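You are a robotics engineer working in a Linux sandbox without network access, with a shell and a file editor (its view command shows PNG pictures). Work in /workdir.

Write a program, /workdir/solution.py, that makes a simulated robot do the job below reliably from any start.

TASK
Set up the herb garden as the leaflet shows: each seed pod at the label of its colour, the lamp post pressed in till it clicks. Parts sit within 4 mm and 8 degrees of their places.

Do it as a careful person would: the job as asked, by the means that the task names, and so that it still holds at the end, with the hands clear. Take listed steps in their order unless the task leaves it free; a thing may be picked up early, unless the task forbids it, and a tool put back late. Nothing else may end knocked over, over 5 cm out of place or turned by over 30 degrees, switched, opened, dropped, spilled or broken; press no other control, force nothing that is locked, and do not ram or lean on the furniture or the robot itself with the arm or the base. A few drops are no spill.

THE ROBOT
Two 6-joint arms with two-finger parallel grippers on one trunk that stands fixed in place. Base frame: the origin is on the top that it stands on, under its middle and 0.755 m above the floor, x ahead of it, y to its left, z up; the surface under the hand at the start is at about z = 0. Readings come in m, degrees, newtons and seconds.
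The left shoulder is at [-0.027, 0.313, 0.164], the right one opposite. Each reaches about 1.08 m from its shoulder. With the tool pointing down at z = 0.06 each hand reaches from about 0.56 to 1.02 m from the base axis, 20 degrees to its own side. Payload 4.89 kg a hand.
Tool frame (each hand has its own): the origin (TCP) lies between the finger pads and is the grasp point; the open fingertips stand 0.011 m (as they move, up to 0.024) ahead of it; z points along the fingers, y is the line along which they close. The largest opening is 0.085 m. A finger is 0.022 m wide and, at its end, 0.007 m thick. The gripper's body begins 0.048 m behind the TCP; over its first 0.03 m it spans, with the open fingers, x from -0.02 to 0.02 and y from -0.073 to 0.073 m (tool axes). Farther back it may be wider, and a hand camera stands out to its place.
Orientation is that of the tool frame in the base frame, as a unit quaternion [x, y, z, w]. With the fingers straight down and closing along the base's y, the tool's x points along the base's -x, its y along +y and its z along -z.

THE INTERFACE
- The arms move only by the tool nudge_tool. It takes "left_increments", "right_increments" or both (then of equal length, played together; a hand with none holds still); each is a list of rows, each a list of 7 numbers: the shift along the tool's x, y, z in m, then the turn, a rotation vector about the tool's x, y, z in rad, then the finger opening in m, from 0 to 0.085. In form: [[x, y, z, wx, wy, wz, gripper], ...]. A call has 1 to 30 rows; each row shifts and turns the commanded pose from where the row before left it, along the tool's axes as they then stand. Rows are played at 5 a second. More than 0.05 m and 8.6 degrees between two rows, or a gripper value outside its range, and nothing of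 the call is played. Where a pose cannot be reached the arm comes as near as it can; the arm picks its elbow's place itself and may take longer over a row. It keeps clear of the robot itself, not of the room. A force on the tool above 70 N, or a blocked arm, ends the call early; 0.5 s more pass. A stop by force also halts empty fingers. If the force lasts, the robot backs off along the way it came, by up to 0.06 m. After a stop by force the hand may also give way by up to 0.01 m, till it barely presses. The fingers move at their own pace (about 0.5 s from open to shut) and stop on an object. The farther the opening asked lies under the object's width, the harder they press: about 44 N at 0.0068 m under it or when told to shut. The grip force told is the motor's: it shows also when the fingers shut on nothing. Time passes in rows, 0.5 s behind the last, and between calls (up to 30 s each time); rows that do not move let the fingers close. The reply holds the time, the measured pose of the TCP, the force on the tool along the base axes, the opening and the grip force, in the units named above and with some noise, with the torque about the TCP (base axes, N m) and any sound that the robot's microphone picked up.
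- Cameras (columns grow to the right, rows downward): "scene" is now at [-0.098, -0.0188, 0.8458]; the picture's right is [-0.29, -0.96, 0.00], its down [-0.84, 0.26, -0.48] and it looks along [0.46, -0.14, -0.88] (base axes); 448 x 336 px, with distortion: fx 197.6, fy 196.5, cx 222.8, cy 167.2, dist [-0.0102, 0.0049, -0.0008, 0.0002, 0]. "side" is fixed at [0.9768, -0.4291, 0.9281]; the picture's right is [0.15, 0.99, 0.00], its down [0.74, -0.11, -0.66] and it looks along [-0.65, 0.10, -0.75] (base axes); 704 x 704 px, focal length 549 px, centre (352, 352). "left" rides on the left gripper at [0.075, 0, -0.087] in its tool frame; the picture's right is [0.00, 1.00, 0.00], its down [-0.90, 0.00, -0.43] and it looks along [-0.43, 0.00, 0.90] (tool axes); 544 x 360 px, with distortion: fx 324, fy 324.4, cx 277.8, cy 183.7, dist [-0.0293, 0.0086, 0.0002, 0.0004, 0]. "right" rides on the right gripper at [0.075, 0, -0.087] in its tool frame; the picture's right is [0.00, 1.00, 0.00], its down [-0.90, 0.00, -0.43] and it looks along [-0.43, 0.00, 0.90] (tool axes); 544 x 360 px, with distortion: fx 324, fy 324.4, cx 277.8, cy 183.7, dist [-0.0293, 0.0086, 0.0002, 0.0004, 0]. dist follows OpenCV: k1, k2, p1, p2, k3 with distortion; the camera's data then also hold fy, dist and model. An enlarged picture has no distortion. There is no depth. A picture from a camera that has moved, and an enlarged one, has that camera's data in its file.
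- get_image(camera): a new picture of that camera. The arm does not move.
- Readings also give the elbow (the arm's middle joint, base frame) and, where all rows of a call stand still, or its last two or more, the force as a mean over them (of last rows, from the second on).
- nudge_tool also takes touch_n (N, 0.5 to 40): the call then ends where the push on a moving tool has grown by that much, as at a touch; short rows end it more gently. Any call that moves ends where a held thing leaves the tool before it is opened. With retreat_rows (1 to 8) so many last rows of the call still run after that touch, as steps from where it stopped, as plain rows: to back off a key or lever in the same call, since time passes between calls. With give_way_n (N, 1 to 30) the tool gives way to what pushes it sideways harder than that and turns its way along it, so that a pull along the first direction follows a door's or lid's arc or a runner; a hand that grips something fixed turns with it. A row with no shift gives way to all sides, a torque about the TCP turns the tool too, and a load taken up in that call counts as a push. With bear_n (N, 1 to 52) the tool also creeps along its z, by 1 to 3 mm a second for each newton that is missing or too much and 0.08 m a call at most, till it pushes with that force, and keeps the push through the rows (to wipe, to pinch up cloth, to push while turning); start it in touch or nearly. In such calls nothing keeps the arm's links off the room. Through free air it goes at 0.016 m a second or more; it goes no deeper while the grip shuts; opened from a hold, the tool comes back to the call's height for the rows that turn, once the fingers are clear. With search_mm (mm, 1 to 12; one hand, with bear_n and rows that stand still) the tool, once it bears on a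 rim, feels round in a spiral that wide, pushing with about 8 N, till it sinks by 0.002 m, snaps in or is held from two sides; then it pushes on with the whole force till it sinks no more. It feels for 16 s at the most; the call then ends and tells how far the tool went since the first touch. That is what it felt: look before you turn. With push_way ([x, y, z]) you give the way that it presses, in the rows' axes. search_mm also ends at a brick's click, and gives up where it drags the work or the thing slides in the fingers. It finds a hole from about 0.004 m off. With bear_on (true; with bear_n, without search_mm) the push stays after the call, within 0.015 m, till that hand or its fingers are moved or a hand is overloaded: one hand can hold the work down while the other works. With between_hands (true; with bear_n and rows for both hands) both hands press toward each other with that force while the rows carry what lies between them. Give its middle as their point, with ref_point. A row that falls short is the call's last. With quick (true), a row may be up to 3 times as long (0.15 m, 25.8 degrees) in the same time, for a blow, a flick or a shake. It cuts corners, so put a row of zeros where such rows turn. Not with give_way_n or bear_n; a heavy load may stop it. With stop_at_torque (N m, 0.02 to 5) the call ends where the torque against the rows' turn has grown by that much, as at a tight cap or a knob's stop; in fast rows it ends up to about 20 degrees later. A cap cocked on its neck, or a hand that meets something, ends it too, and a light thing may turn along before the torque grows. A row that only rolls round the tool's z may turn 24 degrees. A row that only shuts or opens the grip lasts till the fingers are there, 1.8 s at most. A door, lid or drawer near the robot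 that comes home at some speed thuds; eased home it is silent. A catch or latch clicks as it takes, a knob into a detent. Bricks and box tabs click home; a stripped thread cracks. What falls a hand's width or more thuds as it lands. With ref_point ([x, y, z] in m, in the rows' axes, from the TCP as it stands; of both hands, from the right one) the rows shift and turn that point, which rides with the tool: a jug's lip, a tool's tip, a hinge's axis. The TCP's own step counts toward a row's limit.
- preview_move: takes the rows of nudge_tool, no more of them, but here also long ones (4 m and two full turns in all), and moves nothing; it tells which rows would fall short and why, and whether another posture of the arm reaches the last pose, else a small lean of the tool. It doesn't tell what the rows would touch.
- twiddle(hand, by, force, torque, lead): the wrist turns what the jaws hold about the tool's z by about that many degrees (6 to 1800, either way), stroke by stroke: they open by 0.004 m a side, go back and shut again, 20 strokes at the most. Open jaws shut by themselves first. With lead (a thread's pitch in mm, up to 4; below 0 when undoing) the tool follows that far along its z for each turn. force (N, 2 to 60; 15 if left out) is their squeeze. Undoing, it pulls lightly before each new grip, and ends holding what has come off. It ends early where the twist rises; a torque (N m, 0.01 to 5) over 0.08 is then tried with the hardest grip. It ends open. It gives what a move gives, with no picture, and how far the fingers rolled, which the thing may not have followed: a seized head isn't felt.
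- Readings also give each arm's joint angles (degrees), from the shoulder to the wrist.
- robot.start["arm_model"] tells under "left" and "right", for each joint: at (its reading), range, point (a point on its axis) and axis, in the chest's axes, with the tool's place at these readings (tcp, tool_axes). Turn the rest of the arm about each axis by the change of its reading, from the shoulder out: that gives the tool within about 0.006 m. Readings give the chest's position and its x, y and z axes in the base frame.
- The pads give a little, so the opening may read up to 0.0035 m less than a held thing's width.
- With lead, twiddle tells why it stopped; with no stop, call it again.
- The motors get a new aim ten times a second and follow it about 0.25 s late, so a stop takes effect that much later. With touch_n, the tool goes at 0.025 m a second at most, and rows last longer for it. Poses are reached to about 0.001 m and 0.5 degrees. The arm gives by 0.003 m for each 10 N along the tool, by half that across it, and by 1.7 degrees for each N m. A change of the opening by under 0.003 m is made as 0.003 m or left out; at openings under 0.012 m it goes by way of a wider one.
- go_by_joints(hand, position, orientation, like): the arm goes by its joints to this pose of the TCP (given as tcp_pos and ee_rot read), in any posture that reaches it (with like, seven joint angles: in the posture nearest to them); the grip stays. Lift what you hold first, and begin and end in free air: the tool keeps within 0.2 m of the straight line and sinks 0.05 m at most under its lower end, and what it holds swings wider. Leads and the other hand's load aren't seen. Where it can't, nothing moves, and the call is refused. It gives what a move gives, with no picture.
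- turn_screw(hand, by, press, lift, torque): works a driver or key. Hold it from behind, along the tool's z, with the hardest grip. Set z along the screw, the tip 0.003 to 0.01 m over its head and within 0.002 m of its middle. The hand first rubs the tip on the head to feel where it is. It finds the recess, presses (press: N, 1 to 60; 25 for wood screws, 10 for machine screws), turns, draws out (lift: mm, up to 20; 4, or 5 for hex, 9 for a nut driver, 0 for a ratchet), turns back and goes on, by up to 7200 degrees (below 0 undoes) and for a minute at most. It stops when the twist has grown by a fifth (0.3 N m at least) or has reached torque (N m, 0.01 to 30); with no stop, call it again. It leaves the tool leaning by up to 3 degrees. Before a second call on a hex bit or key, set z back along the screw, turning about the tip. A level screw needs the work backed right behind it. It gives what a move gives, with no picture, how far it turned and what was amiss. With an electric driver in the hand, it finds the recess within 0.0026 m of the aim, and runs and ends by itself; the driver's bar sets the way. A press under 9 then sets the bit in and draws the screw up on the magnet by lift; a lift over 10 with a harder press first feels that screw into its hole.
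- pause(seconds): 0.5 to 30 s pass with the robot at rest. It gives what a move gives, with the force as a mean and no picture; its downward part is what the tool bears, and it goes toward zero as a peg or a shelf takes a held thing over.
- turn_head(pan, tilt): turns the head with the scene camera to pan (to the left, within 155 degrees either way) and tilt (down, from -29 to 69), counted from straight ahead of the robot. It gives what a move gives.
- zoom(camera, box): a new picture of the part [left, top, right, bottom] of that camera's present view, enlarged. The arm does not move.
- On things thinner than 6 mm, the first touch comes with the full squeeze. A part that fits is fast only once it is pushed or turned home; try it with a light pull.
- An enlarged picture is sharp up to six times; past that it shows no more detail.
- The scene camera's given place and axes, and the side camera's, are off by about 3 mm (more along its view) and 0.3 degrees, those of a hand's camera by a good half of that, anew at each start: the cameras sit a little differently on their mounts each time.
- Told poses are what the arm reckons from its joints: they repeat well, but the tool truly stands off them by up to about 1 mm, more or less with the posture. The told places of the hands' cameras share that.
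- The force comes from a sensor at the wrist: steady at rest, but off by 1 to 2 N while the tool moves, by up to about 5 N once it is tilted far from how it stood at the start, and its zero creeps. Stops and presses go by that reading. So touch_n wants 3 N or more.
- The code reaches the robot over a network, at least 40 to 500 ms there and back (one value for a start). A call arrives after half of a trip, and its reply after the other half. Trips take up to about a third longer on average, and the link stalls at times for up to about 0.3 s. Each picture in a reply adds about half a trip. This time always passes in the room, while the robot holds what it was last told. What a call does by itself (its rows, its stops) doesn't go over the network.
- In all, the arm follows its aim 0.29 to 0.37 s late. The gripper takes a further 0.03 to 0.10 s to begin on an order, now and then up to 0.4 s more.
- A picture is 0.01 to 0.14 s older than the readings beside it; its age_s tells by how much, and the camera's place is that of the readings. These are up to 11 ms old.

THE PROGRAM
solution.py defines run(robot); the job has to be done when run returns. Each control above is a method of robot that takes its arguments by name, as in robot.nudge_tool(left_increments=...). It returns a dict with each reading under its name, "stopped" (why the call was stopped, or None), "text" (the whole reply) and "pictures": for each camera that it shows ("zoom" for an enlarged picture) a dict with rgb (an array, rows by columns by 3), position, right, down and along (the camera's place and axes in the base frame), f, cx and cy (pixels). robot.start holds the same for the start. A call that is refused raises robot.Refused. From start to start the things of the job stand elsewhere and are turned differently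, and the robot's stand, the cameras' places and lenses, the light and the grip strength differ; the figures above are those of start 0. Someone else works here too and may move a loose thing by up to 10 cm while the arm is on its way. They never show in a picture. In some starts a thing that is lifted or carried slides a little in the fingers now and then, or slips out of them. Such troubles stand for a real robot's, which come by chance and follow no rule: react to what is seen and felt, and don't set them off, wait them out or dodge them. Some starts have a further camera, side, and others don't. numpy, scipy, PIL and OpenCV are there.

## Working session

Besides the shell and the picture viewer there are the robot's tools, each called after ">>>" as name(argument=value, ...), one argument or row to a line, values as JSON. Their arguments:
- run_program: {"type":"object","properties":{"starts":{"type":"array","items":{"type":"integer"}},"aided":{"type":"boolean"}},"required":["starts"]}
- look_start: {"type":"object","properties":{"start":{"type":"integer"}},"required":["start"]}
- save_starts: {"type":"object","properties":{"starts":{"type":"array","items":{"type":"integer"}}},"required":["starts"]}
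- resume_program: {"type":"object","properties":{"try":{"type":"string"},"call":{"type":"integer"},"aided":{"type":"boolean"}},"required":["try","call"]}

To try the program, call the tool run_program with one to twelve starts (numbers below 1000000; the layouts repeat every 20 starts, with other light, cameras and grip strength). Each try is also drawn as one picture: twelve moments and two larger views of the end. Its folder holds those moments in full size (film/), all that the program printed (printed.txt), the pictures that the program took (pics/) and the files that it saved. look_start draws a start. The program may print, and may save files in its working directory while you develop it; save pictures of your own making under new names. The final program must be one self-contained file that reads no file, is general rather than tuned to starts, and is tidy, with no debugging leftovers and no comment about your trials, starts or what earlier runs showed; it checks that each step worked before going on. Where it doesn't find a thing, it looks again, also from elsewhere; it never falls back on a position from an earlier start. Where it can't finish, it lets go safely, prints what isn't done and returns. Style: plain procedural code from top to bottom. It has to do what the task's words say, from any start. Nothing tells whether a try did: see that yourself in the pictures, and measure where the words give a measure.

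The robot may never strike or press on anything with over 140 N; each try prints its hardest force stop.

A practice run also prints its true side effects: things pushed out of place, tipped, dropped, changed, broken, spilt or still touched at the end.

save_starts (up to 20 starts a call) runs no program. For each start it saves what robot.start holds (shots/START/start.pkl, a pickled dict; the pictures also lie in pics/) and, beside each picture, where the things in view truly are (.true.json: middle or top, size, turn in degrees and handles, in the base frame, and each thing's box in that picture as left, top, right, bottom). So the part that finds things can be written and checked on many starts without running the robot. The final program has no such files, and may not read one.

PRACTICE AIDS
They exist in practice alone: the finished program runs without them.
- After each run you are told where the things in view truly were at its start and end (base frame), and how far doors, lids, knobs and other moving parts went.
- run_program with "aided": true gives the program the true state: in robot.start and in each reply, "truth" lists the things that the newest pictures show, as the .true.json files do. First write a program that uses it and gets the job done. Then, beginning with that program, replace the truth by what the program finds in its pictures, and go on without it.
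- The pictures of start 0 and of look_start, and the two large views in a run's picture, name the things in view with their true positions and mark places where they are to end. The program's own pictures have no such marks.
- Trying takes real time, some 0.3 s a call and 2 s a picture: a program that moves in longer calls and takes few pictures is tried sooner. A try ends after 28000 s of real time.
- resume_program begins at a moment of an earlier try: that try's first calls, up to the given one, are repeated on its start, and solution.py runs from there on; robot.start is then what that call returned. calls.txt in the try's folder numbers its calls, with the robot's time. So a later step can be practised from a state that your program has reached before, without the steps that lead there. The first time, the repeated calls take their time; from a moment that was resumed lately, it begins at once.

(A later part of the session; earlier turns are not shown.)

```bash
cd /workdir && wc -l src/*.py && cat build.sh resume.sh && cat src/a_vision.py
```

```text
  424 src/a_vision.py
  144 src/b_motion.py
  298 src/c_task.py
  388 src/d_work.py
 1254 total
#!/bin/bash
# ./build.sh [clean | extra dev file]  ; lines ending in '# dbg' are dropped from the clean build
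cd /workdir
if [ "$1" = clean ]; then cat src/[a-z]_*.py | grep -v '# dbg$' > solution.py
else cat src/[a-z]_*.py $1 dev/debug.py > solution.py; fi
python3 -m py_compile solution.py
#!/bin/bash
# ./resume.sh RUNDIR checkpoint [task] : build with embedded state and tell the call number
cd /workdir; ./build.sh $3
echo "RESUME = '$(base64 -w0 runs/$1/cp_$2.pkl)'" >> solution.py
grep "CP" runs/$1/log.txt | tr -d ' ' | grep "CP$2t"
"""Set up the herb garden as the leaflet shows.

Lengths are in mm, angles in degrees, and poses are 4 x 4 matrices in the base frame. Parts are found
by matching the edges of their shapes in the hand cameras' pictures.
"""
import functools
import itertools

import cv2
import numpy as np
from scipy.spatial.transform import Rotation


# ---------------------------------------------------------------- poses

def pose(point=(0, 0, 0), yaw=0, pitch=0, roll=0):
    result = np.eye(4)
    result[:3, :3] = Rotation.from_euler("ZYX", [yaw, pitch, roll], degrees=True).as_matrix()
    result[:3, 3] = point
    return result


def twist(step):
    """The pose for a shift (first three numbers) and a rotation vector (last three)."""
    result = pose(step[:3])
    result[:3, :3] = Rotation.from_rotvec(step[3:], degrees=True).as_matrix()
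    return result


def untwist(frame):
    return np.r_[frame[:3, 3], Rotation.from_matrix(frame[:3, :3]).as_rotvec(degrees=True)]


def inverse(frame):
    return np.linalg.inv(frame)


def carried(frame, points):
    return np.asarray(points, float) @ frame[:3, :3].T + frame[:3, 3]


def shifted(frame, by):
    result = frame.copy()
    result[:3, 3] += by
    return result


def raised(frame, by):
    return shifted(frame, (0, 0, by))


def yaw_of(frame):
    return np.degrees(np.arctan2(frame[1, 0], frame[0, 0]))


def tilt_of(frame):
    return np.degrees(np.arccos(np.clip(frame[2, 2], -1, 1)))


def wrapped(angle):
    return (angle + 180) % 360 - 180


def apart(one, other):
    """The level distance between two poses."""
    return np.linalg.norm(one[:2, 3] - other[:2, 3])


# ---------------------------------------------------------------- shapes

def line(start, end, pitch):
    """Points along a straight edge, each followed by the edge's direction."""
    start, span = np.array(start, float), np.subtract(end, start)
    count = max(3, int(np.linalg.norm(span) / pitch))
    points = start + (np.arange(count)[:, None] + 0.5) / count * span
    return np.c_[points, np.tile(span / np.linalg.norm(span), (count, 1))]


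def ring(radius, z, pitch, x=0, y=0):
    angle = np.linspace(0, 2 * np.pi, max(12, int(2 * np.pi * radius / pitch)), endpoint=False)
    cos, sin = np.cos(angle), np.sin(angle)
    return np.c_[x + radius * cos, y + radius * sin, z + 0 * cos, -sin, cos, 0 * cos]


def rectangle(x0, x1, y0, y1, z, pitch, corner=0.5):
    return np.vstack([line((x0 + corner, y, z), (x1 - corner, y, z), pitch) for y in (y0, y1)]
                     + [line((x, y0 + corner, z), (x, y1 - corner, z), pitch) for x in (x0, x1)])


def box_edges(x0, x1, y0, y1, z0, z1, pitch):
    return np.vstack([rectangle(x0, x1, y0, y1, z, pitch) for z in (z0, z1)]
                     + [line((x, y, z0), (x, y, z1), pitch) for x in (x0, x1) for y in (y0, y1)])


def tube_edges(outer_x, outer_y, inner_x, inner_y, z, pitch, x=0, y=0):
    return np.vstack([rectangle(x - half_x, x + half_x, y - half_y, y + half_y, z, pitch, corner=1)
                      for half_x, half_y in ((outer_x, outer_y), (inner_x, inner_y))])


def tube_walls(outer_x, outer_y, inner_x, inner_y, z0, z1):
    return [(-outer_x, outer_x, -outer_y, -inner_y, z0, z1), (-outer_x, outer_x, inner_y, outer_y, z0, z1),
            (-outer_x, -inner_x, -outer_y, outer_y, z0, z1), (inner_x, outer_x, -outer_y, outer_y, z0, z1)]


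def box(x0, x1, y0, y1, z0, z1):
    """A convex solid: one row (outward normal, distance from the origin) for each face."""
    return np.tile(np.c_[np.vstack([np.eye(3), -np.eye(3)]), [x1, y1, z1, -x0, -y0, -z0]], (3, 1))


def cone(r0, z0, r1, z1):
    angle = np.arange(16) * np.pi / 8
    slope = (r1 - r0) / (z1 - z0)
    sides = np.c_[np.cos(angle), np.sin(angle), np.full(16, -slope), np.full(16, 0.98 * (r0 - slope * z0))]
    return np.vstack([sides / np.hypot(1, slope), [0, 0, 1, z1], [0, 0, -1, -z0]])


def shape(edges, boxes=(), cones=(), flanks=None, **facts):
    """A part: its sharp edges, the solids that fill it, and the round flanks that show an outline."""
    return dict(edges=np.vstack(edges), solids=np.array([box(*b) for b in boxes] + [cone(*c) for c in cones]),
                flanks=cones if flanks is None else flanks, **facts)


def solids_at(solids, frame):
    normals = solids[..., :3] @ frame[:3, :3].T
    return np.concatenate([normals, solids[..., 3:] + normals @ frame[:3, 3:]], -1)


HOLES = [(x, 17.8) for x in (-112, -56, 0, 56, 112)]
GAUGE_HOLE = (84, -13.2)
SOCKET = (0, 74)
PEN = (-95, -12)
NOTHING = np.zeros((0, 18, 4))

# Each part's origin is under its middle (the lamp's is under its sleeve); its x runs along the tank.
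# "size" is its radius seen from above, "period" the turn after which it looks the same (0 if round).
SHAPES = {
    "tank": shape(
        [rectangle(-150.2, 150.2, -60.15, 60.15, 74.5, 6, corner=8),
         rectangle(-146.1, 146.1, -56.1, 56.1, 74.5, 14, corner=4),
         rectangle(-149.3, 149.3, -59.3, 59.3, 0.3, 10, corner=8),
         tube_edges(12.25, 10.25, 8.3, 6.3, 60, 2.5, *SOCKET), tube_edges(24.1, 19.1, 20.6, 15.6, 15.8, 9, *PEN)],
        [*tube_walls(149.8, 59.8, 146.1, 56.1, 0, 74.5), (-12.2, 12.2, 59, 84.2, 10, 60)],
        size=162, height=76, period=360),
    "pen": shape(
        [tube_edges(23.8, 19, 20.9, 15.6, z, 1.5) for z in (7.8, 15.8)], tube_walls(23.8, 19, 20.9, 15.6, 7.8, 15.8),
        size=30, height=16, period=180),
    "socket": shape(
        [tube_edges(12.25, 10.25, 8.35, 6.4, 60, 1)], [(-12.2, 12.2, -10.2, 10.2, 10, 60)],
        size=16, height=60, period=180),
    "circulator": shape(
        [rectangle(-20, 20, -15, 15, 1.2, 2.5, corner=1), rectangle(-19.75, 19.75, -14.6, 14.6, 27.6, 2.5, corner=1),
         ring(5, 36.8, 2), ring(5, 28, 2)]
        + [line((x, y, 1), (x, y, 27), 2.5) for x in (-19.65, 19.65) for y in (-14.65, 14.65)],
        [(-19.7, 19.7, -14.7, 14.7, 1, 27.6)], [(5, 27.6, 5, 37)], size=25, height=38, period=180),
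    "deck": shape(
        [rectangle(-150.2, 150.2, -60.1, 60.1, 11, 6, corner=3), rectangle(-150.2, 150.2, -60.1, 60.1, 6, 18, corner=3),
         ring(6.7, 11, 1.2, *GAUGE_HOLE)]
        + [ring(17, 11, 3.5, *hole) for hole in HOLES]
        + [line((x + side, -52, 26), (x + side, -40, 26), 3) for x, _ in HOLES for side in (-22.9, 22.9)],
        [(-150.2, 150.2, -60.1, 60.1, 6, 11), (-137, 137, -55, -37, 11, 26)], size=162, height=26, period=360),
    "gauge": shape(
        [ring(7, 65, 1.2), ring(9.5, 50, 1.5), ring(6.1, 0.3, 1.2), ring(9.4, 61.4, 3)],
        cones=[(6.12, 0, 6.12, 50), (9.5, 50, 9.5, 61.4), (9.5, 61.4, 7, 65)], size=10, height=65, period=0),
    "basket": shape(
        [ring(17.4, 47, 3), ring(14.5, 47, 3), ring(21.4, 37, 3), ring(21.4, 34, 3), ring(11.7, 0, 3)],
        cones=[(11.7, 0, 16.5, 34), (21.4, 34, 21.4, 37), (17.4, 37, 17.4, 47)], size=22, height=47, period=0),
    "pod": shape(
        [ring(11.55, 56, 2), ring(4, 56, 1.5), ring(12.4, 33.5, 2), ring(8.55, 0, 2)],
        cones=[(8.55, 0, 12.2, 33.5), (12.4, 33.5, 12.4, 55)], size=13, height=56, period=0),
    "dome": shape(
        [ring(17.95, 31.85, 2), ring(21.2, 0.3, 3.5)], flanks=[(21.2, 0, 20.9, 24)],
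        cones=[(21.2, 0, 20.9, 24), (20.9, 24, 18, 32), (18, 32, 6, 36)], size=21, height=36, period=0),
    "post": shape(
        [rectangle(-8, 8, -6, 6, z, 1.5) for z in (0, 190)]
        + [line((x, y, 0), (x, y, 190), 6) for x in (-7.9, 7.9) for y in (-5.9, 5.9)],
        [(-8, 8, -6, 6, 0, 190)], size=10, height=190, period=180),
    "lamp": shape(
        [rectangle(-135, 135, -73.5, -37.5, 31, 7), line((-10, 9.2, 33.5), (10, 9.2, 33.5), 2),
         rectangle(-11.35, 11.35, -9.35, 9.35, 0, 2)]
        + [line((x, -36, 33.5), (x, 8, 33.5), 3) for x in (-11.2, 11.2)]
        + [line((x, y, 0), (x, y, 22), 2.5) for x in (-11.3, 11.3) for y in (-9.3, 9.3)],
        [(-135, 135, -73.5, -37.5, 22, 31), (-11.2, 11.2, -38, 9.2, 22, 33.5), (-11.35, 11.35, -9.35, 9.35, 0, 22)],
        size=154, height=34, period=360),
}


def middle_of(kind, frame):
    return carried(frame, (0, 0, SHAPES[kind]["height"] / 2))


@functools.lru_cache
def bulk(kind):
    """Points on a part's edges and all through it. The tank counts as full."""
    points, solids = SHAPES[kind]["edges"][:, :3], SHAPES[kind]["solids"]
    axes = [np.linspace(low, high, int((high - low) / 9) + 2) for low, high in zip(points.min(0), points.max(0))]
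    mesh = np.array(list(itertools.product(*axes)))
    if kind == "tank":
        return np.vstack([points, mesh[abs(mesh[:, 1]) < 61]])
    return np.vstack([points, mesh[gaps(mesh, solids).min(1) < 2], (0, 0, SHAPES[kind]["height"])])


def gaps(points, solids):
    """How far each point lies outside each solid."""
    heights = (points @ solids[..., :3].reshape(-1, 3).T).reshape(len(points), *solids.shape[:2])
    return (heights - solids[..., 3]).max(2)


def fingertip(width):
    """How far the fingertips stand ahead of the TCP at this opening."""
    return np.sqrt(57.5 ** 2 - (width / 2 - 5.7) ** 2) - 33


def finger_boxes(width):
    """Pads, fingers and links at this opening, as boxes in the tool frame."""
    half, tip = width / 2, fingertip(width)
    boxes = [(-11, 11, half, half + 7, tip - 38, tip), (-8, 8, half + 7, half + 13, tip - 38, tip - 6),
             (-14, 14, half, half + 32, tip - 58, tip - 39)]
    return boxes + [(x0, x1, -y1, -y0, z0, z1) for x0, x1, y0, y1, z0, z1 in boxes]


# ---------------------------------------------------------------- matching shapes in pictures

def make_view(shot, mount, fingers):
    """A picture with its camera's pose, its colour gradients and the fingers that stand in it."""
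    told = pose(1000 * np.asarray(shot["position"]))
    told[:3, :3] = Rotation.from_matrix(np.c_[shot["right"], shot["down"], shot["along"]]).as_matrix()
    smooth = cv2.GaussianBlur(shot["rgb"].astype(np.float32), (0, 0), 0.8)
    du, dv = (cv2.Sobel(smooth, cv2.CV_32F, *order) / 8 for order in ((1, 0), (0, 1)))
    tensor = np.dstack([(du * du - dv * dv).sum(2), 2 * (du * dv).sum(2), (du * du + dv * dv).sum(2)])
    return dict(told=told, eye=told @ mount, f=shot["f"], centre=np.array([shot["cx"], shot["cy"]]) - 0.5,
                smooth=smooth, tensor=tensor, grain=max(1.0, np.sqrt(np.percentile(tensor[..., 2], 30))),
                fingers=fingers, responses={})


def project(view, points):
    local = carried(inverse(view["eye"]), points)
    return view["centre"] + view["f"] * local[..., :2] / np.maximum(local[..., 2:], 1)


def inside(view, pixels, margin=3):
    return ((pixels > margin) & (pixels < np.array(view["smooth"].shape[1::-1]) - 1 - margin)).all(-1)


def sample(image, pixels):
    pixels = np.float32(pixels)
    return cv2.remap(image, pixels[..., 0], pixels[..., 1], cv2.INTER_LINEAR, borderMode=cv2.BORDER_REPLICATE)


def hidden(points, eye, solids, margin):
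    """Which points lie behind any of the solids, these being grown by the margin."""
    at_eye = solids[..., :3] @ eye - solids[..., 3] - margin
    change = (points @ solids[..., :3].reshape(-1, 3).T).reshape(len(points), *solids.shape[:2])
    change -= solids[..., :3] @ eye
    share = -at_eye / np.where(abs(change) < 1e-9, 1e-9, change)
    entry = np.where(change < 0, share, 0).max(2)
    leave = np.minimum(np.where(change >= 0, share, 1).min(2), 1)
    return (entry < leave).any(1)


def outline(view, kind, frame, others=NOTHING):
    """The edge points of a part that the camera would see, and their directions."""
    part = SHAPES[kind]
    eye = carried(inverse(frame), view["eye"][:3, 3])
    edges = [part["edges"]]
    for r0, z0, r1, z1 in part["flanks"]:
        cosine = (r0 + (r1 - r0) / (z1 - z0) * (eye[2] - z0)) / max(np.hypot(*eye[:2]), 1e-6)
        if abs(cosine) < 0.9 and z1 - z0 > 5:
            for angle in np.arctan2(eye[1], eye[0]) + np.arccos(cosine) * np.array([1, -1]):
                cos, sin = np.cos(angle), np.sin(angle)
                edges.append(line((r0 * cos, r0 * sin, z0), (r1 * cos, r1 * sin, z1), 2.5))
    edges = np.vstack(edges)
    sight = edges[:, :3] - eye
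    keep = abs((sight * edges[:, 3:]).sum(1)) < 0.985 * np.linalg.norm(sight, axis=1)
    if kind != "dome":
        keep &= ~hidden(edges[:, :3], eye, part["solids"], -0.4)
    points = carried(frame, edges[keep, :3])
    keep_too = ~hidden(points, view["eye"][:3, 3], others, -0.3)
    return points[keep_too], edges[keep, 3:][keep_too] @ frame[:3, :3].T


def across(view, points, directions):
    """The pixels of edge points, and the unit normals of the edges there."""
    pixels = project(view, points)
    along = project(view, points + 0.1 * directions) - pixels
    along /= np.linalg.norm(along, axis=1, keepdims=True) + 1e-12
    return pixels, np.c_[-along[:, 1], along[:, 0]]


def nearest_edges(view, kind, frame, reach, others):
    """For each visible edge point of the part: the normal in the picture, how many pixels along it
    a like edge lies (within reach, in mm), whether there is one, and the pixels per mm there."""
    points, directions = outline(view, kind, frame, others)
    pixels, normals = across(view, points, directions)
    keep = inside(view, pixels) & ~hidden(points, view["eye"][:3, 3], view["fingers"], 0.7)
    points, pixels, normals = points[keep], pixels[keep], normals[keep]
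    if len(points) == 0:
        return points, normals, np.zeros(0), np.zeros(0, bool), np.zeros(0)
    scale = view["f"] / carried(inverse(view["eye"]), points)[:, 2]
    span = np.clip(reach * scale, 1.5, 20)[:, None]
    steps = np.arange(-np.ceil(span.max()) - 0.5, span.max() + 1, 0.5)
    tensor = sample(view["tensor"], pixels[:, None] + steps[:, None] * normals[:, None])
    double = np.c_[normals[:, 0] ** 2 - normals[:, 1] ** 2, 2 * normals[:, 0] * normals[:, 1]]
    power = np.sqrt(np.maximum((tensor[..., :2] * double[:, None]).sum(2), 0))
    before, here, after = power[:, :-2], power[:, 1:-1], power[:, 2:]
    peak = ((here >= before) & (here > after) & (here > 2 * view["grain"]) & (abs(steps[1:-1]) <= span)
            & (here ** 2 > 0.7 * tensor[:, 1:-1, 2]))
    merit = peak * here / (here + 6 * view["grain"]) * np.exp(-(steps[1:-1] / span) ** 2)
    best = np.arange(len(points)), merit.argmax(1)
    bend = np.minimum(before[best] - 2 * here[best] + after[best], -1e-6)
    offsets = steps[1:-1][best[1]] + np.clip(0.25 * (before[best] - after[best]) / bend, -0.3, 0.3)
    return points, normals, offsets, peak[best], scale


def leverage(view, points, normals, pivot):
    """How many pixels edge points move along their normals for each mm and degree of a twist at the pivot."""
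    local = carried(inverse(view["eye"]), points)
    depth = local[:, 2:]
    push = view["f"] / depth * np.c_[normals, -(normals * local[:, :2]).sum(1, keepdims=True) / depth]
    push = push @ view["eye"][:3, :3].T @ pivot[:3, :3]
    return np.c_[push, np.radians(np.cross(carried(inverse(pivot), points), push))]


def solve(rows, offsets, found, tolerance, so_far, spread):
    """A robust least-squares step that keeps the sum of all steps within about the spread."""
    weights, step = found * 1.0, np.zeros(len(spread))
    for _ in range(4):
        weighted = rows.T * weights
        step = np.linalg.solve(weighted @ rows + np.diag(spread ** -2.0), weighted @ offsets - so_far / spread ** 2)
        weights = found / (1 + ((offsets - rows @ step) / tolerance) ** 2)
    return step


def fit(views, kind, frame, spread, reach=2.0, others=NOTHING, pivot=None, least=0.35):
    """Refine a part's pose in one or more views. The spread says how far it may shift along and turn about the
    pivot's axes. Returns the pose and the share of its visible edges (at least so many of all) that is confirmed."""
    pivot = pose(middle_of(kind, frame)) if pivot is None else pivot
    spread, total, moved = np.array(spread, float), np.zeros(6), frame

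    def match(span):
        matches = [(view, *nearest_edges(view, kind, moved, span, others)) for view in views]
        columns = zip(*[(leverage(view, points, normals, pivot), *rest) for view, points, normals, *rest in matches])
        return [np.concatenate(column) for column in columns]

    for span in (reach, 0.7 * reach, 0.5 * reach, 0.8, 0.5):
        rows, offsets, found, scale = match(span)
        if found.sum() < 12:
            return frame, 0.0
        total += solve(rows, offsets, found, np.maximum(0.4, 0.35 * span * scale), total, spread)
        moved = pivot @ twist(total) @ inverse(pivot) @ frame
    _, offsets, found, scale = match(0.6)
    confirmed = found & (abs(offsets) < np.maximum(0.8, 0.5 * scale))
    return moved, confirmed.sum() / max(len(found), least * len(views) * len(SHAPES[kind]["edges"]))


def responses(view, blur):
    """For eight edge directions: how clearly such an edge lies within so many pixels of each pixel."""
    if blur not in view["responses"]:
        tensor = view["tensor"]
        soft = tensor[..., :2] / (tensor[..., 2:] + (3 * view["grain"]) ** 2)
        kernel = cv2.getStructuringElement(cv2.MORPH_ELLIPSE, (2 * blur + 1, 2 * blur + 1))
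        maps = np.array([cv2.dilate(np.maximum(soft @ np.float32([np.cos(a), np.sin(a)]), 0) ** 2, kernel)
                         for a in np.arange(8) * np.pi / 4])
        maps -= 0.6 * maps.mean(0)
        maps[:, [0, -1]] = maps[:, :, [0, -1]] = 0
        view["responses"][blur] = maps
    return view["responses"][blur]


def sweep(view, kind, frames, shifts, pitch, others=NOTHING, count=4):
    """Try the part at each of the frames under each of the shifts. Returns the best distinct poses."""
    camera = inverse(view["eye"])
    depth = np.median([carried(camera, frame[:3, 3])[2] for frame in frames]) - SHAPES[kind]["height"] / 2
    maps = responses(view, int(np.clip(round(0.5 * pitch * view["f"] / max(depth, 50)), 1, 8)))
    moves = np.float32(shifts @ camera[:3, :3].T)
    ranked = []
    for frame in frames:
        points, directions = outline(view, kind, frame, others)
        if len(points) < 12:
            continue
        every = -(-len(points) // 90)
        points, directions = points[::every], directions[::every]
        normals = across(view, points, directions)[1]
        bins = np.round(np.arctan2(normals[:, 1], normals[:, 0]) / (np.pi / 8)).astype(int) % 8
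        x, y, z = (np.float32(carried(camera, points))[None] + moves[:, None]).transpose(2, 0, 1)
        zoom = np.float32(view["f"]) / np.maximum(z, 1)
        u = np.clip(x * zoom + np.float32(view["centre"][0] + 0.5), 0, maps.shape[2] - 1).astype(np.int32)
        v = np.clip(y * zoom + np.float32(view["centre"][1] + 0.5), 0, maps.shape[1] - 1).astype(np.int32)
        scores = maps[bins, v, u].mean(1)
        for _ in range(min(count, 3)):
            best = scores.argmax()
            ranked.append((scores[best], shifted(frame, shifts[best])))
            scores[np.linalg.norm(shifts - shifts[best], axis=1) < 3 * pitch] = -1
    distinct = []
    marks = [(0, 0, 0), (0, 0, SHAPES[kind]["height"]), (SHAPES[kind]["size"] if SHAPES[kind]["period"] else 0, 0, 0)]
    for _, frame in sorted(ranked, key=lambda entry: -entry[0]):
        if all(abs(carried(frame, marks) - carried(other, marks)).max() > 2.5 * pitch for other in distinct):
            distinct.append(frame)
            if len(distinct) == count:
                break
    return distinct


def grid(half, pitch, first=(1, 0, 0), second=(0, 1, 0)):
    steps = np.arange(-(half // pitch), half // pitch + 1) * pitch
    return np.array([a * np.array(first) + b * np.array(second) for a in steps for b in steps], float)


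STANDING = (20, 20, 1.0, 0.1, 0.1, 20)


def scan(view, kind, rest, count, area=None):
    """The likeliest places for parts of a kind that rest like this, turned any way: in all the picture,
    or within an area (middle and radius)."""
    part, upright = SHAPES[kind], tilt_of(rest) < 1
    length = part["size"] if upright else max(part["size"], part["height"] / 2)
    pitch, tile = (8, 240) if length > 100 else (5, 150) if length > 50 else (3, 90)
    period = part["period"] if upright else 360
    yaws = np.linspace(0, period, int(period / np.degrees(1.2 * pitch / length)) or 1, endpoint=False)
    frames = []
    for middle in grid(720, tile) + (*view["eye"][:2, 3], 0):
        seen = inside(view, project(view, middle + grid(tile / 2, tile / 2) + middle_of(kind, rest))).any()
        if seen and (area is None or np.linalg.norm(middle[:2] - area[0]) < area[1] + 0.7 * tile):
            frames += [pose(middle, yaw) @ rest for yaw in yaws]
    return sweep(view, kind, frames, grid(tile / 2, pitch), pitch, count=count) if frames else []
```

```bash
cd /workdir && cat src/b_motion.py src/c_task.py
```

```text
# ---------------------------------------------------------------- arms and cameras

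SIDES = {"left": 1, "right": -1}
WRIST_BACK, WRIST_ASIDE = 242, 134
WIDE = 85
NOMINAL_CAMERA = pose((75, 0, -87)) @ pose(pitch=-25.59) @ pose(yaw=90)
state = {}


class Unfinished(Exception):
    """The job cannot go on."""


def begin(robot):
    start = robot.start
    if RESUME: state.update(robot=robot, reading=robot.pause(seconds=0.5)); return  # dbg
    state.update(robot=robot, reading=start, lens=start["pictures"], mount={hand: np.eye(4) for hand in SIDES},
                 opening={hand: WIDE for hand in SIDES}, loose={hand: [] for hand in SIDES},
                 placed={"tank": dict(kind="tank", offset=pose())}, calibrated=[], busy=None, far=0)
    state["aim"] = {hand: measured(hand) for hand in SIDES}
    state["base"] = {hand: 1000 * np.add(start["arm_model"][hand]["point"][0], start["chest position"])[:2]
                     for hand in SIDES}


def measured(hand):
    result = pose(1000 * np.array(state["reading"][hand + "_tcp_pos"]))
    result[:3, :3] = Rotation.from_quat(state["reading"][hand + "_ee_rot"]).as_matrix()
    return result


def width_of(hand):
    return 1000 * state["reading"][hand + "_width"]


def tool(point, yaw=0, lean=0):
    """A hand that points down. With a lean it tips about its closing line, the wrist away from the camera."""
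    return pose(point, yaw, lean) @ np.diag([-1.0, 1, -1, 1])


def from_base(hand, frame):
    return carried(frame, (0, 0, -WRIST_BACK))[:2] - state["base"][hand]


def arm_bearing(hand, frame):
    x, y = from_base(hand, frame)
    return np.degrees(np.arctan2(y, x) + SIDES[hand] * np.arcsin(min(1, WRIST_ASIDE / np.hypot(x, y))))


def wrist_turn(hand, frame):
    """How far the last joint stands from the middle of its range."""
    return wrapped(np.degrees(np.arctan2(-frame[0, 1], frame[1, 1])) - arm_bearing(hand, frame))


def between(hand, first, last, stride, turn):
    """Poses from the first to the last: round the arm's base, and turning the way that the last joint allows."""
    spin = wrist_turn(hand, last) + arm_bearing(hand, last) - wrist_turn(hand, first) - arm_bearing(hand, first)
    tip = np.r_[0, 0, 0, untwist(inverse(pose(yaw=spin) @ first) @ last)[3:]]
    near, far = (complex(*from_base(hand, frame)) for frame in (first, last))
    count = max(1, int(np.ceil(max(abs(spin) / turn, np.linalg.norm((last - first)[:3, 3]) / stride))))
    while True:
        path = [first]
        for share in np.arange(1, count + 1) / count:
            onward = pose(yaw=share * spin) @ first @ twist(share * tip)
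            wrist = near * (far / near) ** share
            onward[:2, 3] += (wrist.real, wrist.imag) - from_base(hand, onward)
            onward[2, 3] = first[2, 3] + share * (last[2, 3] - first[2, 3])
            path.append(onward)
        steps = np.array([untwist(inverse(one) @ other) for one, other in zip(path, path[1:])])
        if (np.linalg.norm(steps.reshape(-1, 2, 3), axis=2) <= (stride, turn)).all():
            return path, steps
        count += 1 + count // 10


def rows_through(hand, targets, stride, turn=8.0, rest=1):
    rows, opening = [], state["opening"][hand] / 1000
    for first, last in zip([state["aim"][hand], *targets], targets):
        steps = np.vstack([between(hand, first, last, stride, turn)[1], np.zeros((rest, 6))])
        rows += np.c_[steps[:, :3] / 1000, np.radians(steps[:, 3:]), np.full(len(steps), opening)].tolist()
    return rows


def play(hand, rows, **options):
    """Play rows, and draw the pose that is taken to be commanded toward the measured one.
    Returns whether all rows ran without a stop."""
    done = True
    for first in range(0, len(rows), 30):
        state["reading"] = state["robot"].nudge_tool(**{hand + "_increments": rows[first:first + 30]}, **options)
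        if state["reading"]["stopped"] or "out of reach" in state["reading"]["text"]:
            done = False
            break
    shift, turn = untwist(inverse(state["aim"][hand]) @ measured(hand)).reshape(2, 3)
    state["aim"][hand] = state["aim"][hand] @ twist(np.r_[shift * (0.6 if done and np.linalg.norm(shift) < 1.5 else 1),
                                                          turn * (0.3 if np.linalg.norm(turn) < 0.8 else 1)])
    return done


def move(hand, *targets, opening=None, stride=40, **options):
    """Move through the targets, by so many mm a row. Returns whether the hand got there."""
    if opening is not None:
        state["opening"][hand] = opening
    rows = rows_through(hand, targets, stride)
    state["aim"][hand] = targets[-1]
    return play(hand, rows, **options)


def set_fingers(hand, opening):
    state["opening"][hand] = opening
    play(hand, [[0.0] * 6 + [opening / 1000]] * 3)


def reachable(hand, targets):
    rows = rows_through(hand, targets, 130, turn=45, rest=0)
    try:
        return "every row is in reach" in state["robot"].preview_move(**{hand + "_increments": rows})["text"]
    except state["robot"].Refused:
        return False


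def camera_of(hand):
    return measured(hand) @ NOMINAL_CAMERA @ state["mount"][hand]


def look(hand, points=None, margin=25):
    """A view from the hand's camera: all of it, or enlarged round the given points."""
    lens = state["lens"][hand]
    size = np.array(lens["rgb"].shape[1::-1], float)
    middle, half = size / 2, size / 2
    if points is not None:
        pixels = project(dict(eye=camera_of(hand), f=lens["f"], centre=np.array([lens["cx"], lens["cy"]])), points)
        low, high = pixels.min(0) - margin, pixels.max(0) + margin
        half = size / 2 * np.clip(((high - low) / size).max(), 0.2, 1)
        middle = np.clip((low + high) / 2, half, size - half)
    window = [int(round(value)) for value in (*(middle - half), *(middle + half))]
    shot = state["robot"].zoom(camera=hand, box=window)["pictures"]["zoom"]
    fingers = solids_at(np.array([box(*b) for b in finger_boxes(width_of(hand))]), measured(hand))
    return make_view(shot, state["mount"][hand], fingers)


def viewing(point, distance, yaw, lean=25.59):
    """The hand's pose at which its camera looks at the point from that far. By default it looks straight down."""
    camera = tool((0, 0, 0), yaw, lean) @ NOMINAL_CAMERA
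    return tool(np.array(point) - distance * camera[:3, 2] - camera[:3, 3], yaw, lean)


def in_reach(hand, frame):
    return 255 < np.linalg.norm(from_base(hand, frame)) < 800 and abs(wrist_turn(hand, frame)) < 165


def turn_between(hand, one, other):
    return abs(wrist_turn(hand, one) + arm_bearing(hand, one) - wrist_turn(hand, other) - arm_bearing(hand, other))


def way_over(start, end, height):
    """The poses of a way that rises to the height, crosses and comes down."""
    if apart(start, end) < 12 and np.linalg.norm(untwist(inverse(start) @ end)[3:]) < 10:
        return [end]
    return ([raised(start, height - start[2, 3])] * bool(start[2, 3] < height - 1)
            + [raised(end, height - end[2, 3])] * bool(end[2, 3] < height - 1) + [end])


def travel(hand, end, height, opening=None):
    return move(hand, *way_over(state["aim"][hand], end, height), opening=opening)


def park(hand):
    x, y = state["base"][hand] + ((270, 140) if hand == "left" else (140, -500))
    travel(hand, tool((x, y, 350)), 330, WIDE)


def stand_over(hand, point, distance, yaws, lean=25.59):
    """Bring the camera to look at the point, with the first of these turns of the hand that the arm reaches."""
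    for slant in (lean, lean + 12, lean - 12):
        for yaw in yaws:
            target = viewing(point, distance, yaw, slant)
            way = way_over(state["aim"][hand], target, 280)
            if in_reach(hand, target) and reachable(hand, way) and move(hand, *way):
                return True
    return False


def near_turns(hand, yaw=None):
    """Turns of the hand all round, beginning with the given or the present one."""
    if yaw is None:
        yaw = np.degrees(np.arctan2(-state["aim"][hand][0, 1], state["aim"][hand][1, 1]))
    return [yaw + step for step in sorted(range(-150, 181, 30), key=abs)]


# ---------------------------------------------------------------- finding things

TRAY = 6
KINDS = {"left": ("deck", "lamp", "post", "gauge", "circulator"), "right": ("basket", "pod", "dome")}
FIRST_LOOK = {"left": (375, 150), "right": (390, -465)}
# The share of a part's edges that a picture has to confirm, and points on its top whose colour is checked.
LEAST = {"tank": 0.7, "deck": 0.68, "lamp": 0.7, "post": 0.4, "gauge": 0.42, "circulator": 0.42, "basket": 0.48,
         "pod": 0.48, "dome": 0.45}
FACES = {"basket": np.vstack([ring(13, 46, 5), ring(10, 46, 5)]), "pod": ring(8, 56, 3), "gauge": ring(4, 65, 2),
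         "dome": ring(9, 34, 3), "circulator": rectangle(-16, 16, -11, 11, 28, 3), "tank": ring(20, 4, 9),
         "post": rectangle(-6, 6, -4, 4, 190, 1.5), "deck": line((-120, -15, 11), (60, -15, 11), 20),
         "lamp": line((-120, -55, 31), (120, -55, 31), 20)}


def paint(view, frame, points):
    return sample(view["smooth"], project(view, carried(frame, points[:, :3]))[None])


def colours(view, frame, points):
    """Hue, saturation and brightness at points of a part."""
    return cv2.cvtColor(paint(view, frame, points), cv2.COLOR_RGB2HSV)[0]


def hue_of(shades):
    """The hue of the stronger colours among these."""
    return np.degrees(np.angle((shades[:, 1] ** 3 * np.exp(1j * np.radians(shades[:, 0]))).sum()))


def stands_out(view, kind, frame):
    """Whether a part's top is of one colour, and differs from what lies round it."""
    within, without = (paint(view, frame, FACES[kind][:, :3] * scale)[0] for scale in (1, (1.6, 1.8, 1)))
    scatter = np.linalg.norm(within - np.median(within, axis=0), axis=1)
    return np.percentile(np.linalg.norm(within - without, axis=1), 25) > max(12, np.percentile(scatter, 75))


def looks_like(view, kind, frame):
    if inside(view, project(view, carried(frame, FACES[kind][:, :3]))).mean() < 0.4 + 0.5 * (SHAPES[kind]["size"] < 99):
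        return False
    shades = colours(view, frame, FACES[kind])
    hue, (saturation, value) = hue_of(shades), np.median(shades[:, 1:], axis=0)
    if kind == "basket":
        return np.percentile(shades[:, 2], 10) < 80 and saturation < 0.5
    if kind == "pod":
        return saturation > 0.18 and value > 90 and colours(view, frame, ring(1.5, 56, 1))[:, 2].mean() < 0.85 * value
    if kind == "gauge":
        return abs(hue - 27) < 18 and saturation > 0.3 and value > 150
    if kind == "circulator":
        return value < 180 and saturation < (0.15 if 55 < hue < 170 else 0.36) and stands_out(view, kind, frame)
    if kind == "post":
        return value > 120 and saturation < 0.2 and stands_out(view, kind, frame)
    return saturation < 0.3 and value > 90


def solids_of(parts):
    return np.concatenate([NOTHING] + [solids_at(SHAPES[part["kind"]]["solids"], part["frame"]) for part in parts])


def clearance(points, solids):
    """How near the points come to the solids."""
    return gaps(points, solids).min() if len(solids) else np.inf


def frame_of(name):
    return state["tank"] @ state["placed"][name]["offset"]


def assembly(without=()):
    """The tank and all that is in place."""
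    return [dict(kind=part["kind"], frame=frame_of(name)) for name, part in state["placed"].items()
            if name not in without]


def landmark():
    """What shows where the garden stands: the tank, till the deck covers it."""
    return "deck" if "deck" in state["placed"] else "tank"


def set_landmark(frame):
    tank = frame @ inverse(state["placed"][landmark()]["offset"])
    state["tank"] = pose((*tank[:2, 3], 0), yaw_of(tank))


def corners(kind, frame, margin=0):
    size = SHAPES[kind]["size"] + margin
    return carried(frame, list(itertools.product((-size, size), (-size, size), (0, SHAPES[kind]["height"]))))


def search(view, kind, floor, known, doubts=()):
    """The parts of a kind that a picture shows, beside the known things, the clearest first.
    Those at places where a closer look has found nothing come last."""
    solids, hits, big = solids_of(known), [], SHAPES[kind]["size"] > 100
    for rough in scan(view, kind, pose((0, 0, floor)), 8 if big else 60):
        body = carried(rough, np.vstack([FACES[kind][:, :3] - (0, 0, 2), (0, 0, 2)]))
        if clearance(body, solids) > 0:
            frame, quality = fit([view], kind, rough, STANDING, 9 if big else 3.5)
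            if quality > LEAST[kind] - 0.1 and looks_like(view, kind, frame):
                frame, quality = fit([view], kind, frame, STANDING, 1.0, solids)
                hits.append(dict(kind=kind, frame=frame, quality=quality,
                                 doubts=sum(apart(frame, place) < 10 for place in doubts),
                                 hue=hue_of(colours(view, frame, FACES[kind]))))
    found = []
    for hit in sorted(hits, key=lambda entry: 0.25 * entry["doubts"] - entry["quality"]):
        if hit["quality"] > LEAST[kind] and all(apart(hit["frame"], other["frame"]) > 1.5 * SHAPES[kind]["size"]
                                                for other in found):
            found.append(hit)
    return found


def spot(view, kind, guess, slack, others, rise=1.0, least=0.35):
    """Find a part within so many mm of where it is expected."""
    part = SHAPES[kind]
    pitch = max(1.0, slack / 12)
    turn = np.degrees(1.5 * pitch / part["size"])
    yaws = np.arange(-4, 5) * turn if part["period"] else [0]
    rough = sweep(view, kind, [guess @ pose(yaw=yaw) for yaw in yaws], grid(slack, pitch), pitch, others, 3)
    fits = [fit([view], kind, frame, (2, 2, rise, 0.1, 0.1, 3), 1.5 * pitch, others, least=least)
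            for frame in [guess] + rough]
    return max(fits, key=lambda hit: hit[1] + 0.06 * (hit is fits[0]))


def find_garden(hand):
    """Search the table for the tank, or for the deck on it."""
    kind = landmark()
    floor = state["placed"][kind]["offset"][2, 3]
    x, y = state["tank"][:2, 3] if "tank" in state else (330, -100)
    for dx, dy in ((0, 0), (0, 150), (0, -150), (120, 0), (-110, 0)):
        if stand_over(hand, (x + dx, y + dy, floor), 470, near_turns(hand, 0)):
            hits = search(look(hand), kind, floor, [])
            if hits:
                set_landmark(hits[0]["frame"])
                return
    raise Unfinished(f"the {kind} was not found")


def sight_garden(view, others=NOTHING):
    """Bring the garden's pose up to date, if the picture shows it about where it was."""
    kind = landmark()
    others = np.concatenate([others, solids_of(assembly(without=("tank", "deck")))])
    frame, quality = spot(view, kind, frame_of(kind), 8, others, 0.1, 0.15)
    dbg('garden', untwist(inverse(frame_of(kind)) @ frame), quality)  # dbg
    if quality > 0.5:
        set_landmark(frame)
    return quality > 0.5


def adjust(sights, frame):
    """The camera's pose on its mount and the thing's pose that agree best with several sights of that thing,
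    and how many pixels its edges then miss by."""
    spread, total = np.array([2, 2, 2, 0.25, 0.25, 0.25, 20, 20, 0.1, 0.05, 0.05, 10]), np.zeros(12)
    pivot, moved = pose(frame[:3, 3]), frame
    for tolerance in (5, 2, 1, 0.5, 0.3):
        rows, offsets = [], []
        for view, model, normals, seen in sights:
            view["eye"], points = view["told"] @ twist(total[:6]), carried(moved, model)
            rows.append(np.c_[-leverage(view, points, normals, view["eye"]), leverage(view, points, normals, pivot)])
            offsets.append(seen - (project(view, points) * normals).sum(1))
        offsets = np.concatenate(offsets)
        total += solve(np.vstack(rows), offsets, np.ones(len(offsets)), tolerance, total, spread)
        moved = pivot @ twist(total[6:]) @ inverse(pivot) @ frame
    return twist(total[:6]), moved, np.median(abs(offsets))


def sight_of(view, kind, frame, others):
    """The edge points of a thing that a picture shows, with their normals and places in it, or None."""
    frame = spot(view, kind, frame, 8, others, 3)[0]
    frame, quality = fit([view], kind, frame, (5, 5, 5, 0.5, 0.5, 2), 1.0, others)
    if quality < 0.55:
        return None
    points, normals, offsets, found, _ = nearest_edges(view, kind, frame, 0.7, others)
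    seen = (project(view, points) * normals).sum(1) + offsets
    return view, carried(inverse(frame), points[found]), normals[found], seen[found]


def calibrate(hand):
    """Work out how the camera sits on the hand, from views of the garden from several sides."""
    kind = landmark()
    frame, sights = frame_of(kind), []
    bearing = arm_bearing(hand, tool(frame[:3, 3]))
    for turn, lean, distance, aside in ((0, 25, 400, 40), (-100, 8, 300, -30), (20, 0, 300, 0), (110, 30, 300, 30),
                                        (-50, 15, 350, 0), (60, 10, 350, -30)):
        middle = carried(frame, (aside, 0, SHAPES[kind]["height"]))
        if len(sights) < 4 and stand_over(hand, middle, distance, near_turns(hand, bearing + turn), lean):
            sight = sight_of(look(hand), kind, frame, solids_of(assembly(without=("tank", "deck"))))
            sights += [sight] if sight else []
    if len(sights) < 3:
        return False
    mount, frame, miss = adjust(sights, frame)
    dbg('cal', hand, untwist(mount), untwist(inverse(frame_of(kind)) @ frame), miss, len(sights))  # dbg
    if miss < 0.5:
        state["mount"][hand] = mount
        set_landmark(frame)
    return miss < 0.5


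def read_labels(hand):
    """The hue of the label at each hole."""
    for yaw in (0, 90, -90, 180):
        if stand_over(hand, carried(frame_of("deck"), (0, -20, 26)), 380, near_turns(hand, yaw_of(state["tank"]) + yaw)):
            view = look(hand)
            if not sight_garden(view):
                find_garden(hand)
                continue
            hues = []
            for x, _ in HOLES:
                points = rectangle(x - 20, x + 20, -50, -42, 26, 2)[:, :3]
                there = carried(frame_of("deck"), points)
                seen = inside(view, project(view, there)) & ~hidden(there, view["eye"][:3, 3], view["fingers"], 2)
                if seen.mean() > 0.4:
                    hues.append(hue_of(colours(view, frame_of("deck"), points[seen])))
            dbg('labels', np.array(hues))  # dbg
            if len(hues) == len(HOLES) and all(abs(wrapped(a - b)) > 20 for a, b in itertools.combinations(hues, 2)):
                return np.array(hues)
    raise Unfinished("the labels could not be read")


def wanted(part, step):
    """Whether a part serves for the step: a pod has to be of its label's colour."""
    if part["kind"] != step["kind"]:
        return False
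    return part["kind"] != "pod" or abs(wrapped(state["labels"] - part["hue"])).argmin() == step["hole"]


def still_loose(kind):
    return sum(step["kind"] == kind and step["name"] not in state["placed"] for step in STEPS)


def overviews(hand):
    """Views of the hand's side of the table, from one place after another."""
    (x, y), side = FIRST_LOOK[hand], SIDES[hand]
    for dx, dy, yaw in ((0, 0, 0), (0, -120 * side, 90), (0, 120 * side, -90), (120, 0, 0), (-120, 0, 0)):
        if stand_over(hand, (x + dx, y + dy, 0), 450, near_turns(hand, yaw + 45 * (1 + side))):
            yield look(hand)


def standing_in(view, hand, doubts):
    """The hand's loose parts that stand upright in a view."""
    found = []
    for kind in KINDS[hand]:
        if still_loose(kind):
            found += search(view, kind, TRAY, found + assembly(), doubts)[:still_loose(kind)]
    dbg('seen', *['%s(%.0f,%.0f)%.2f' % (p['kind'][:3], *p['frame'][:2, 3], p['quality']) for p in found])  # dbg
    return found


def survey(hand, step, doubts):
    """Look over the loose parts, from more places if need be, and return one for the step."""
    for view in overviews(hand):
        state["loose"][hand] = found = standing_in(view, hand, doubts)
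        state["far"] = max([state["far"]] + [part["frame"][0, 3] for part in found if part["quality"] > 0.55])
        fitting = [part for part in found if wanted(part, step) and part["doubts"] < 2]
        if fitting:
            return max(fitting, key=lambda part: part["frame"][0, 3] + 100 * part["quality"] - 500 * part["doubts"])
    return None
```

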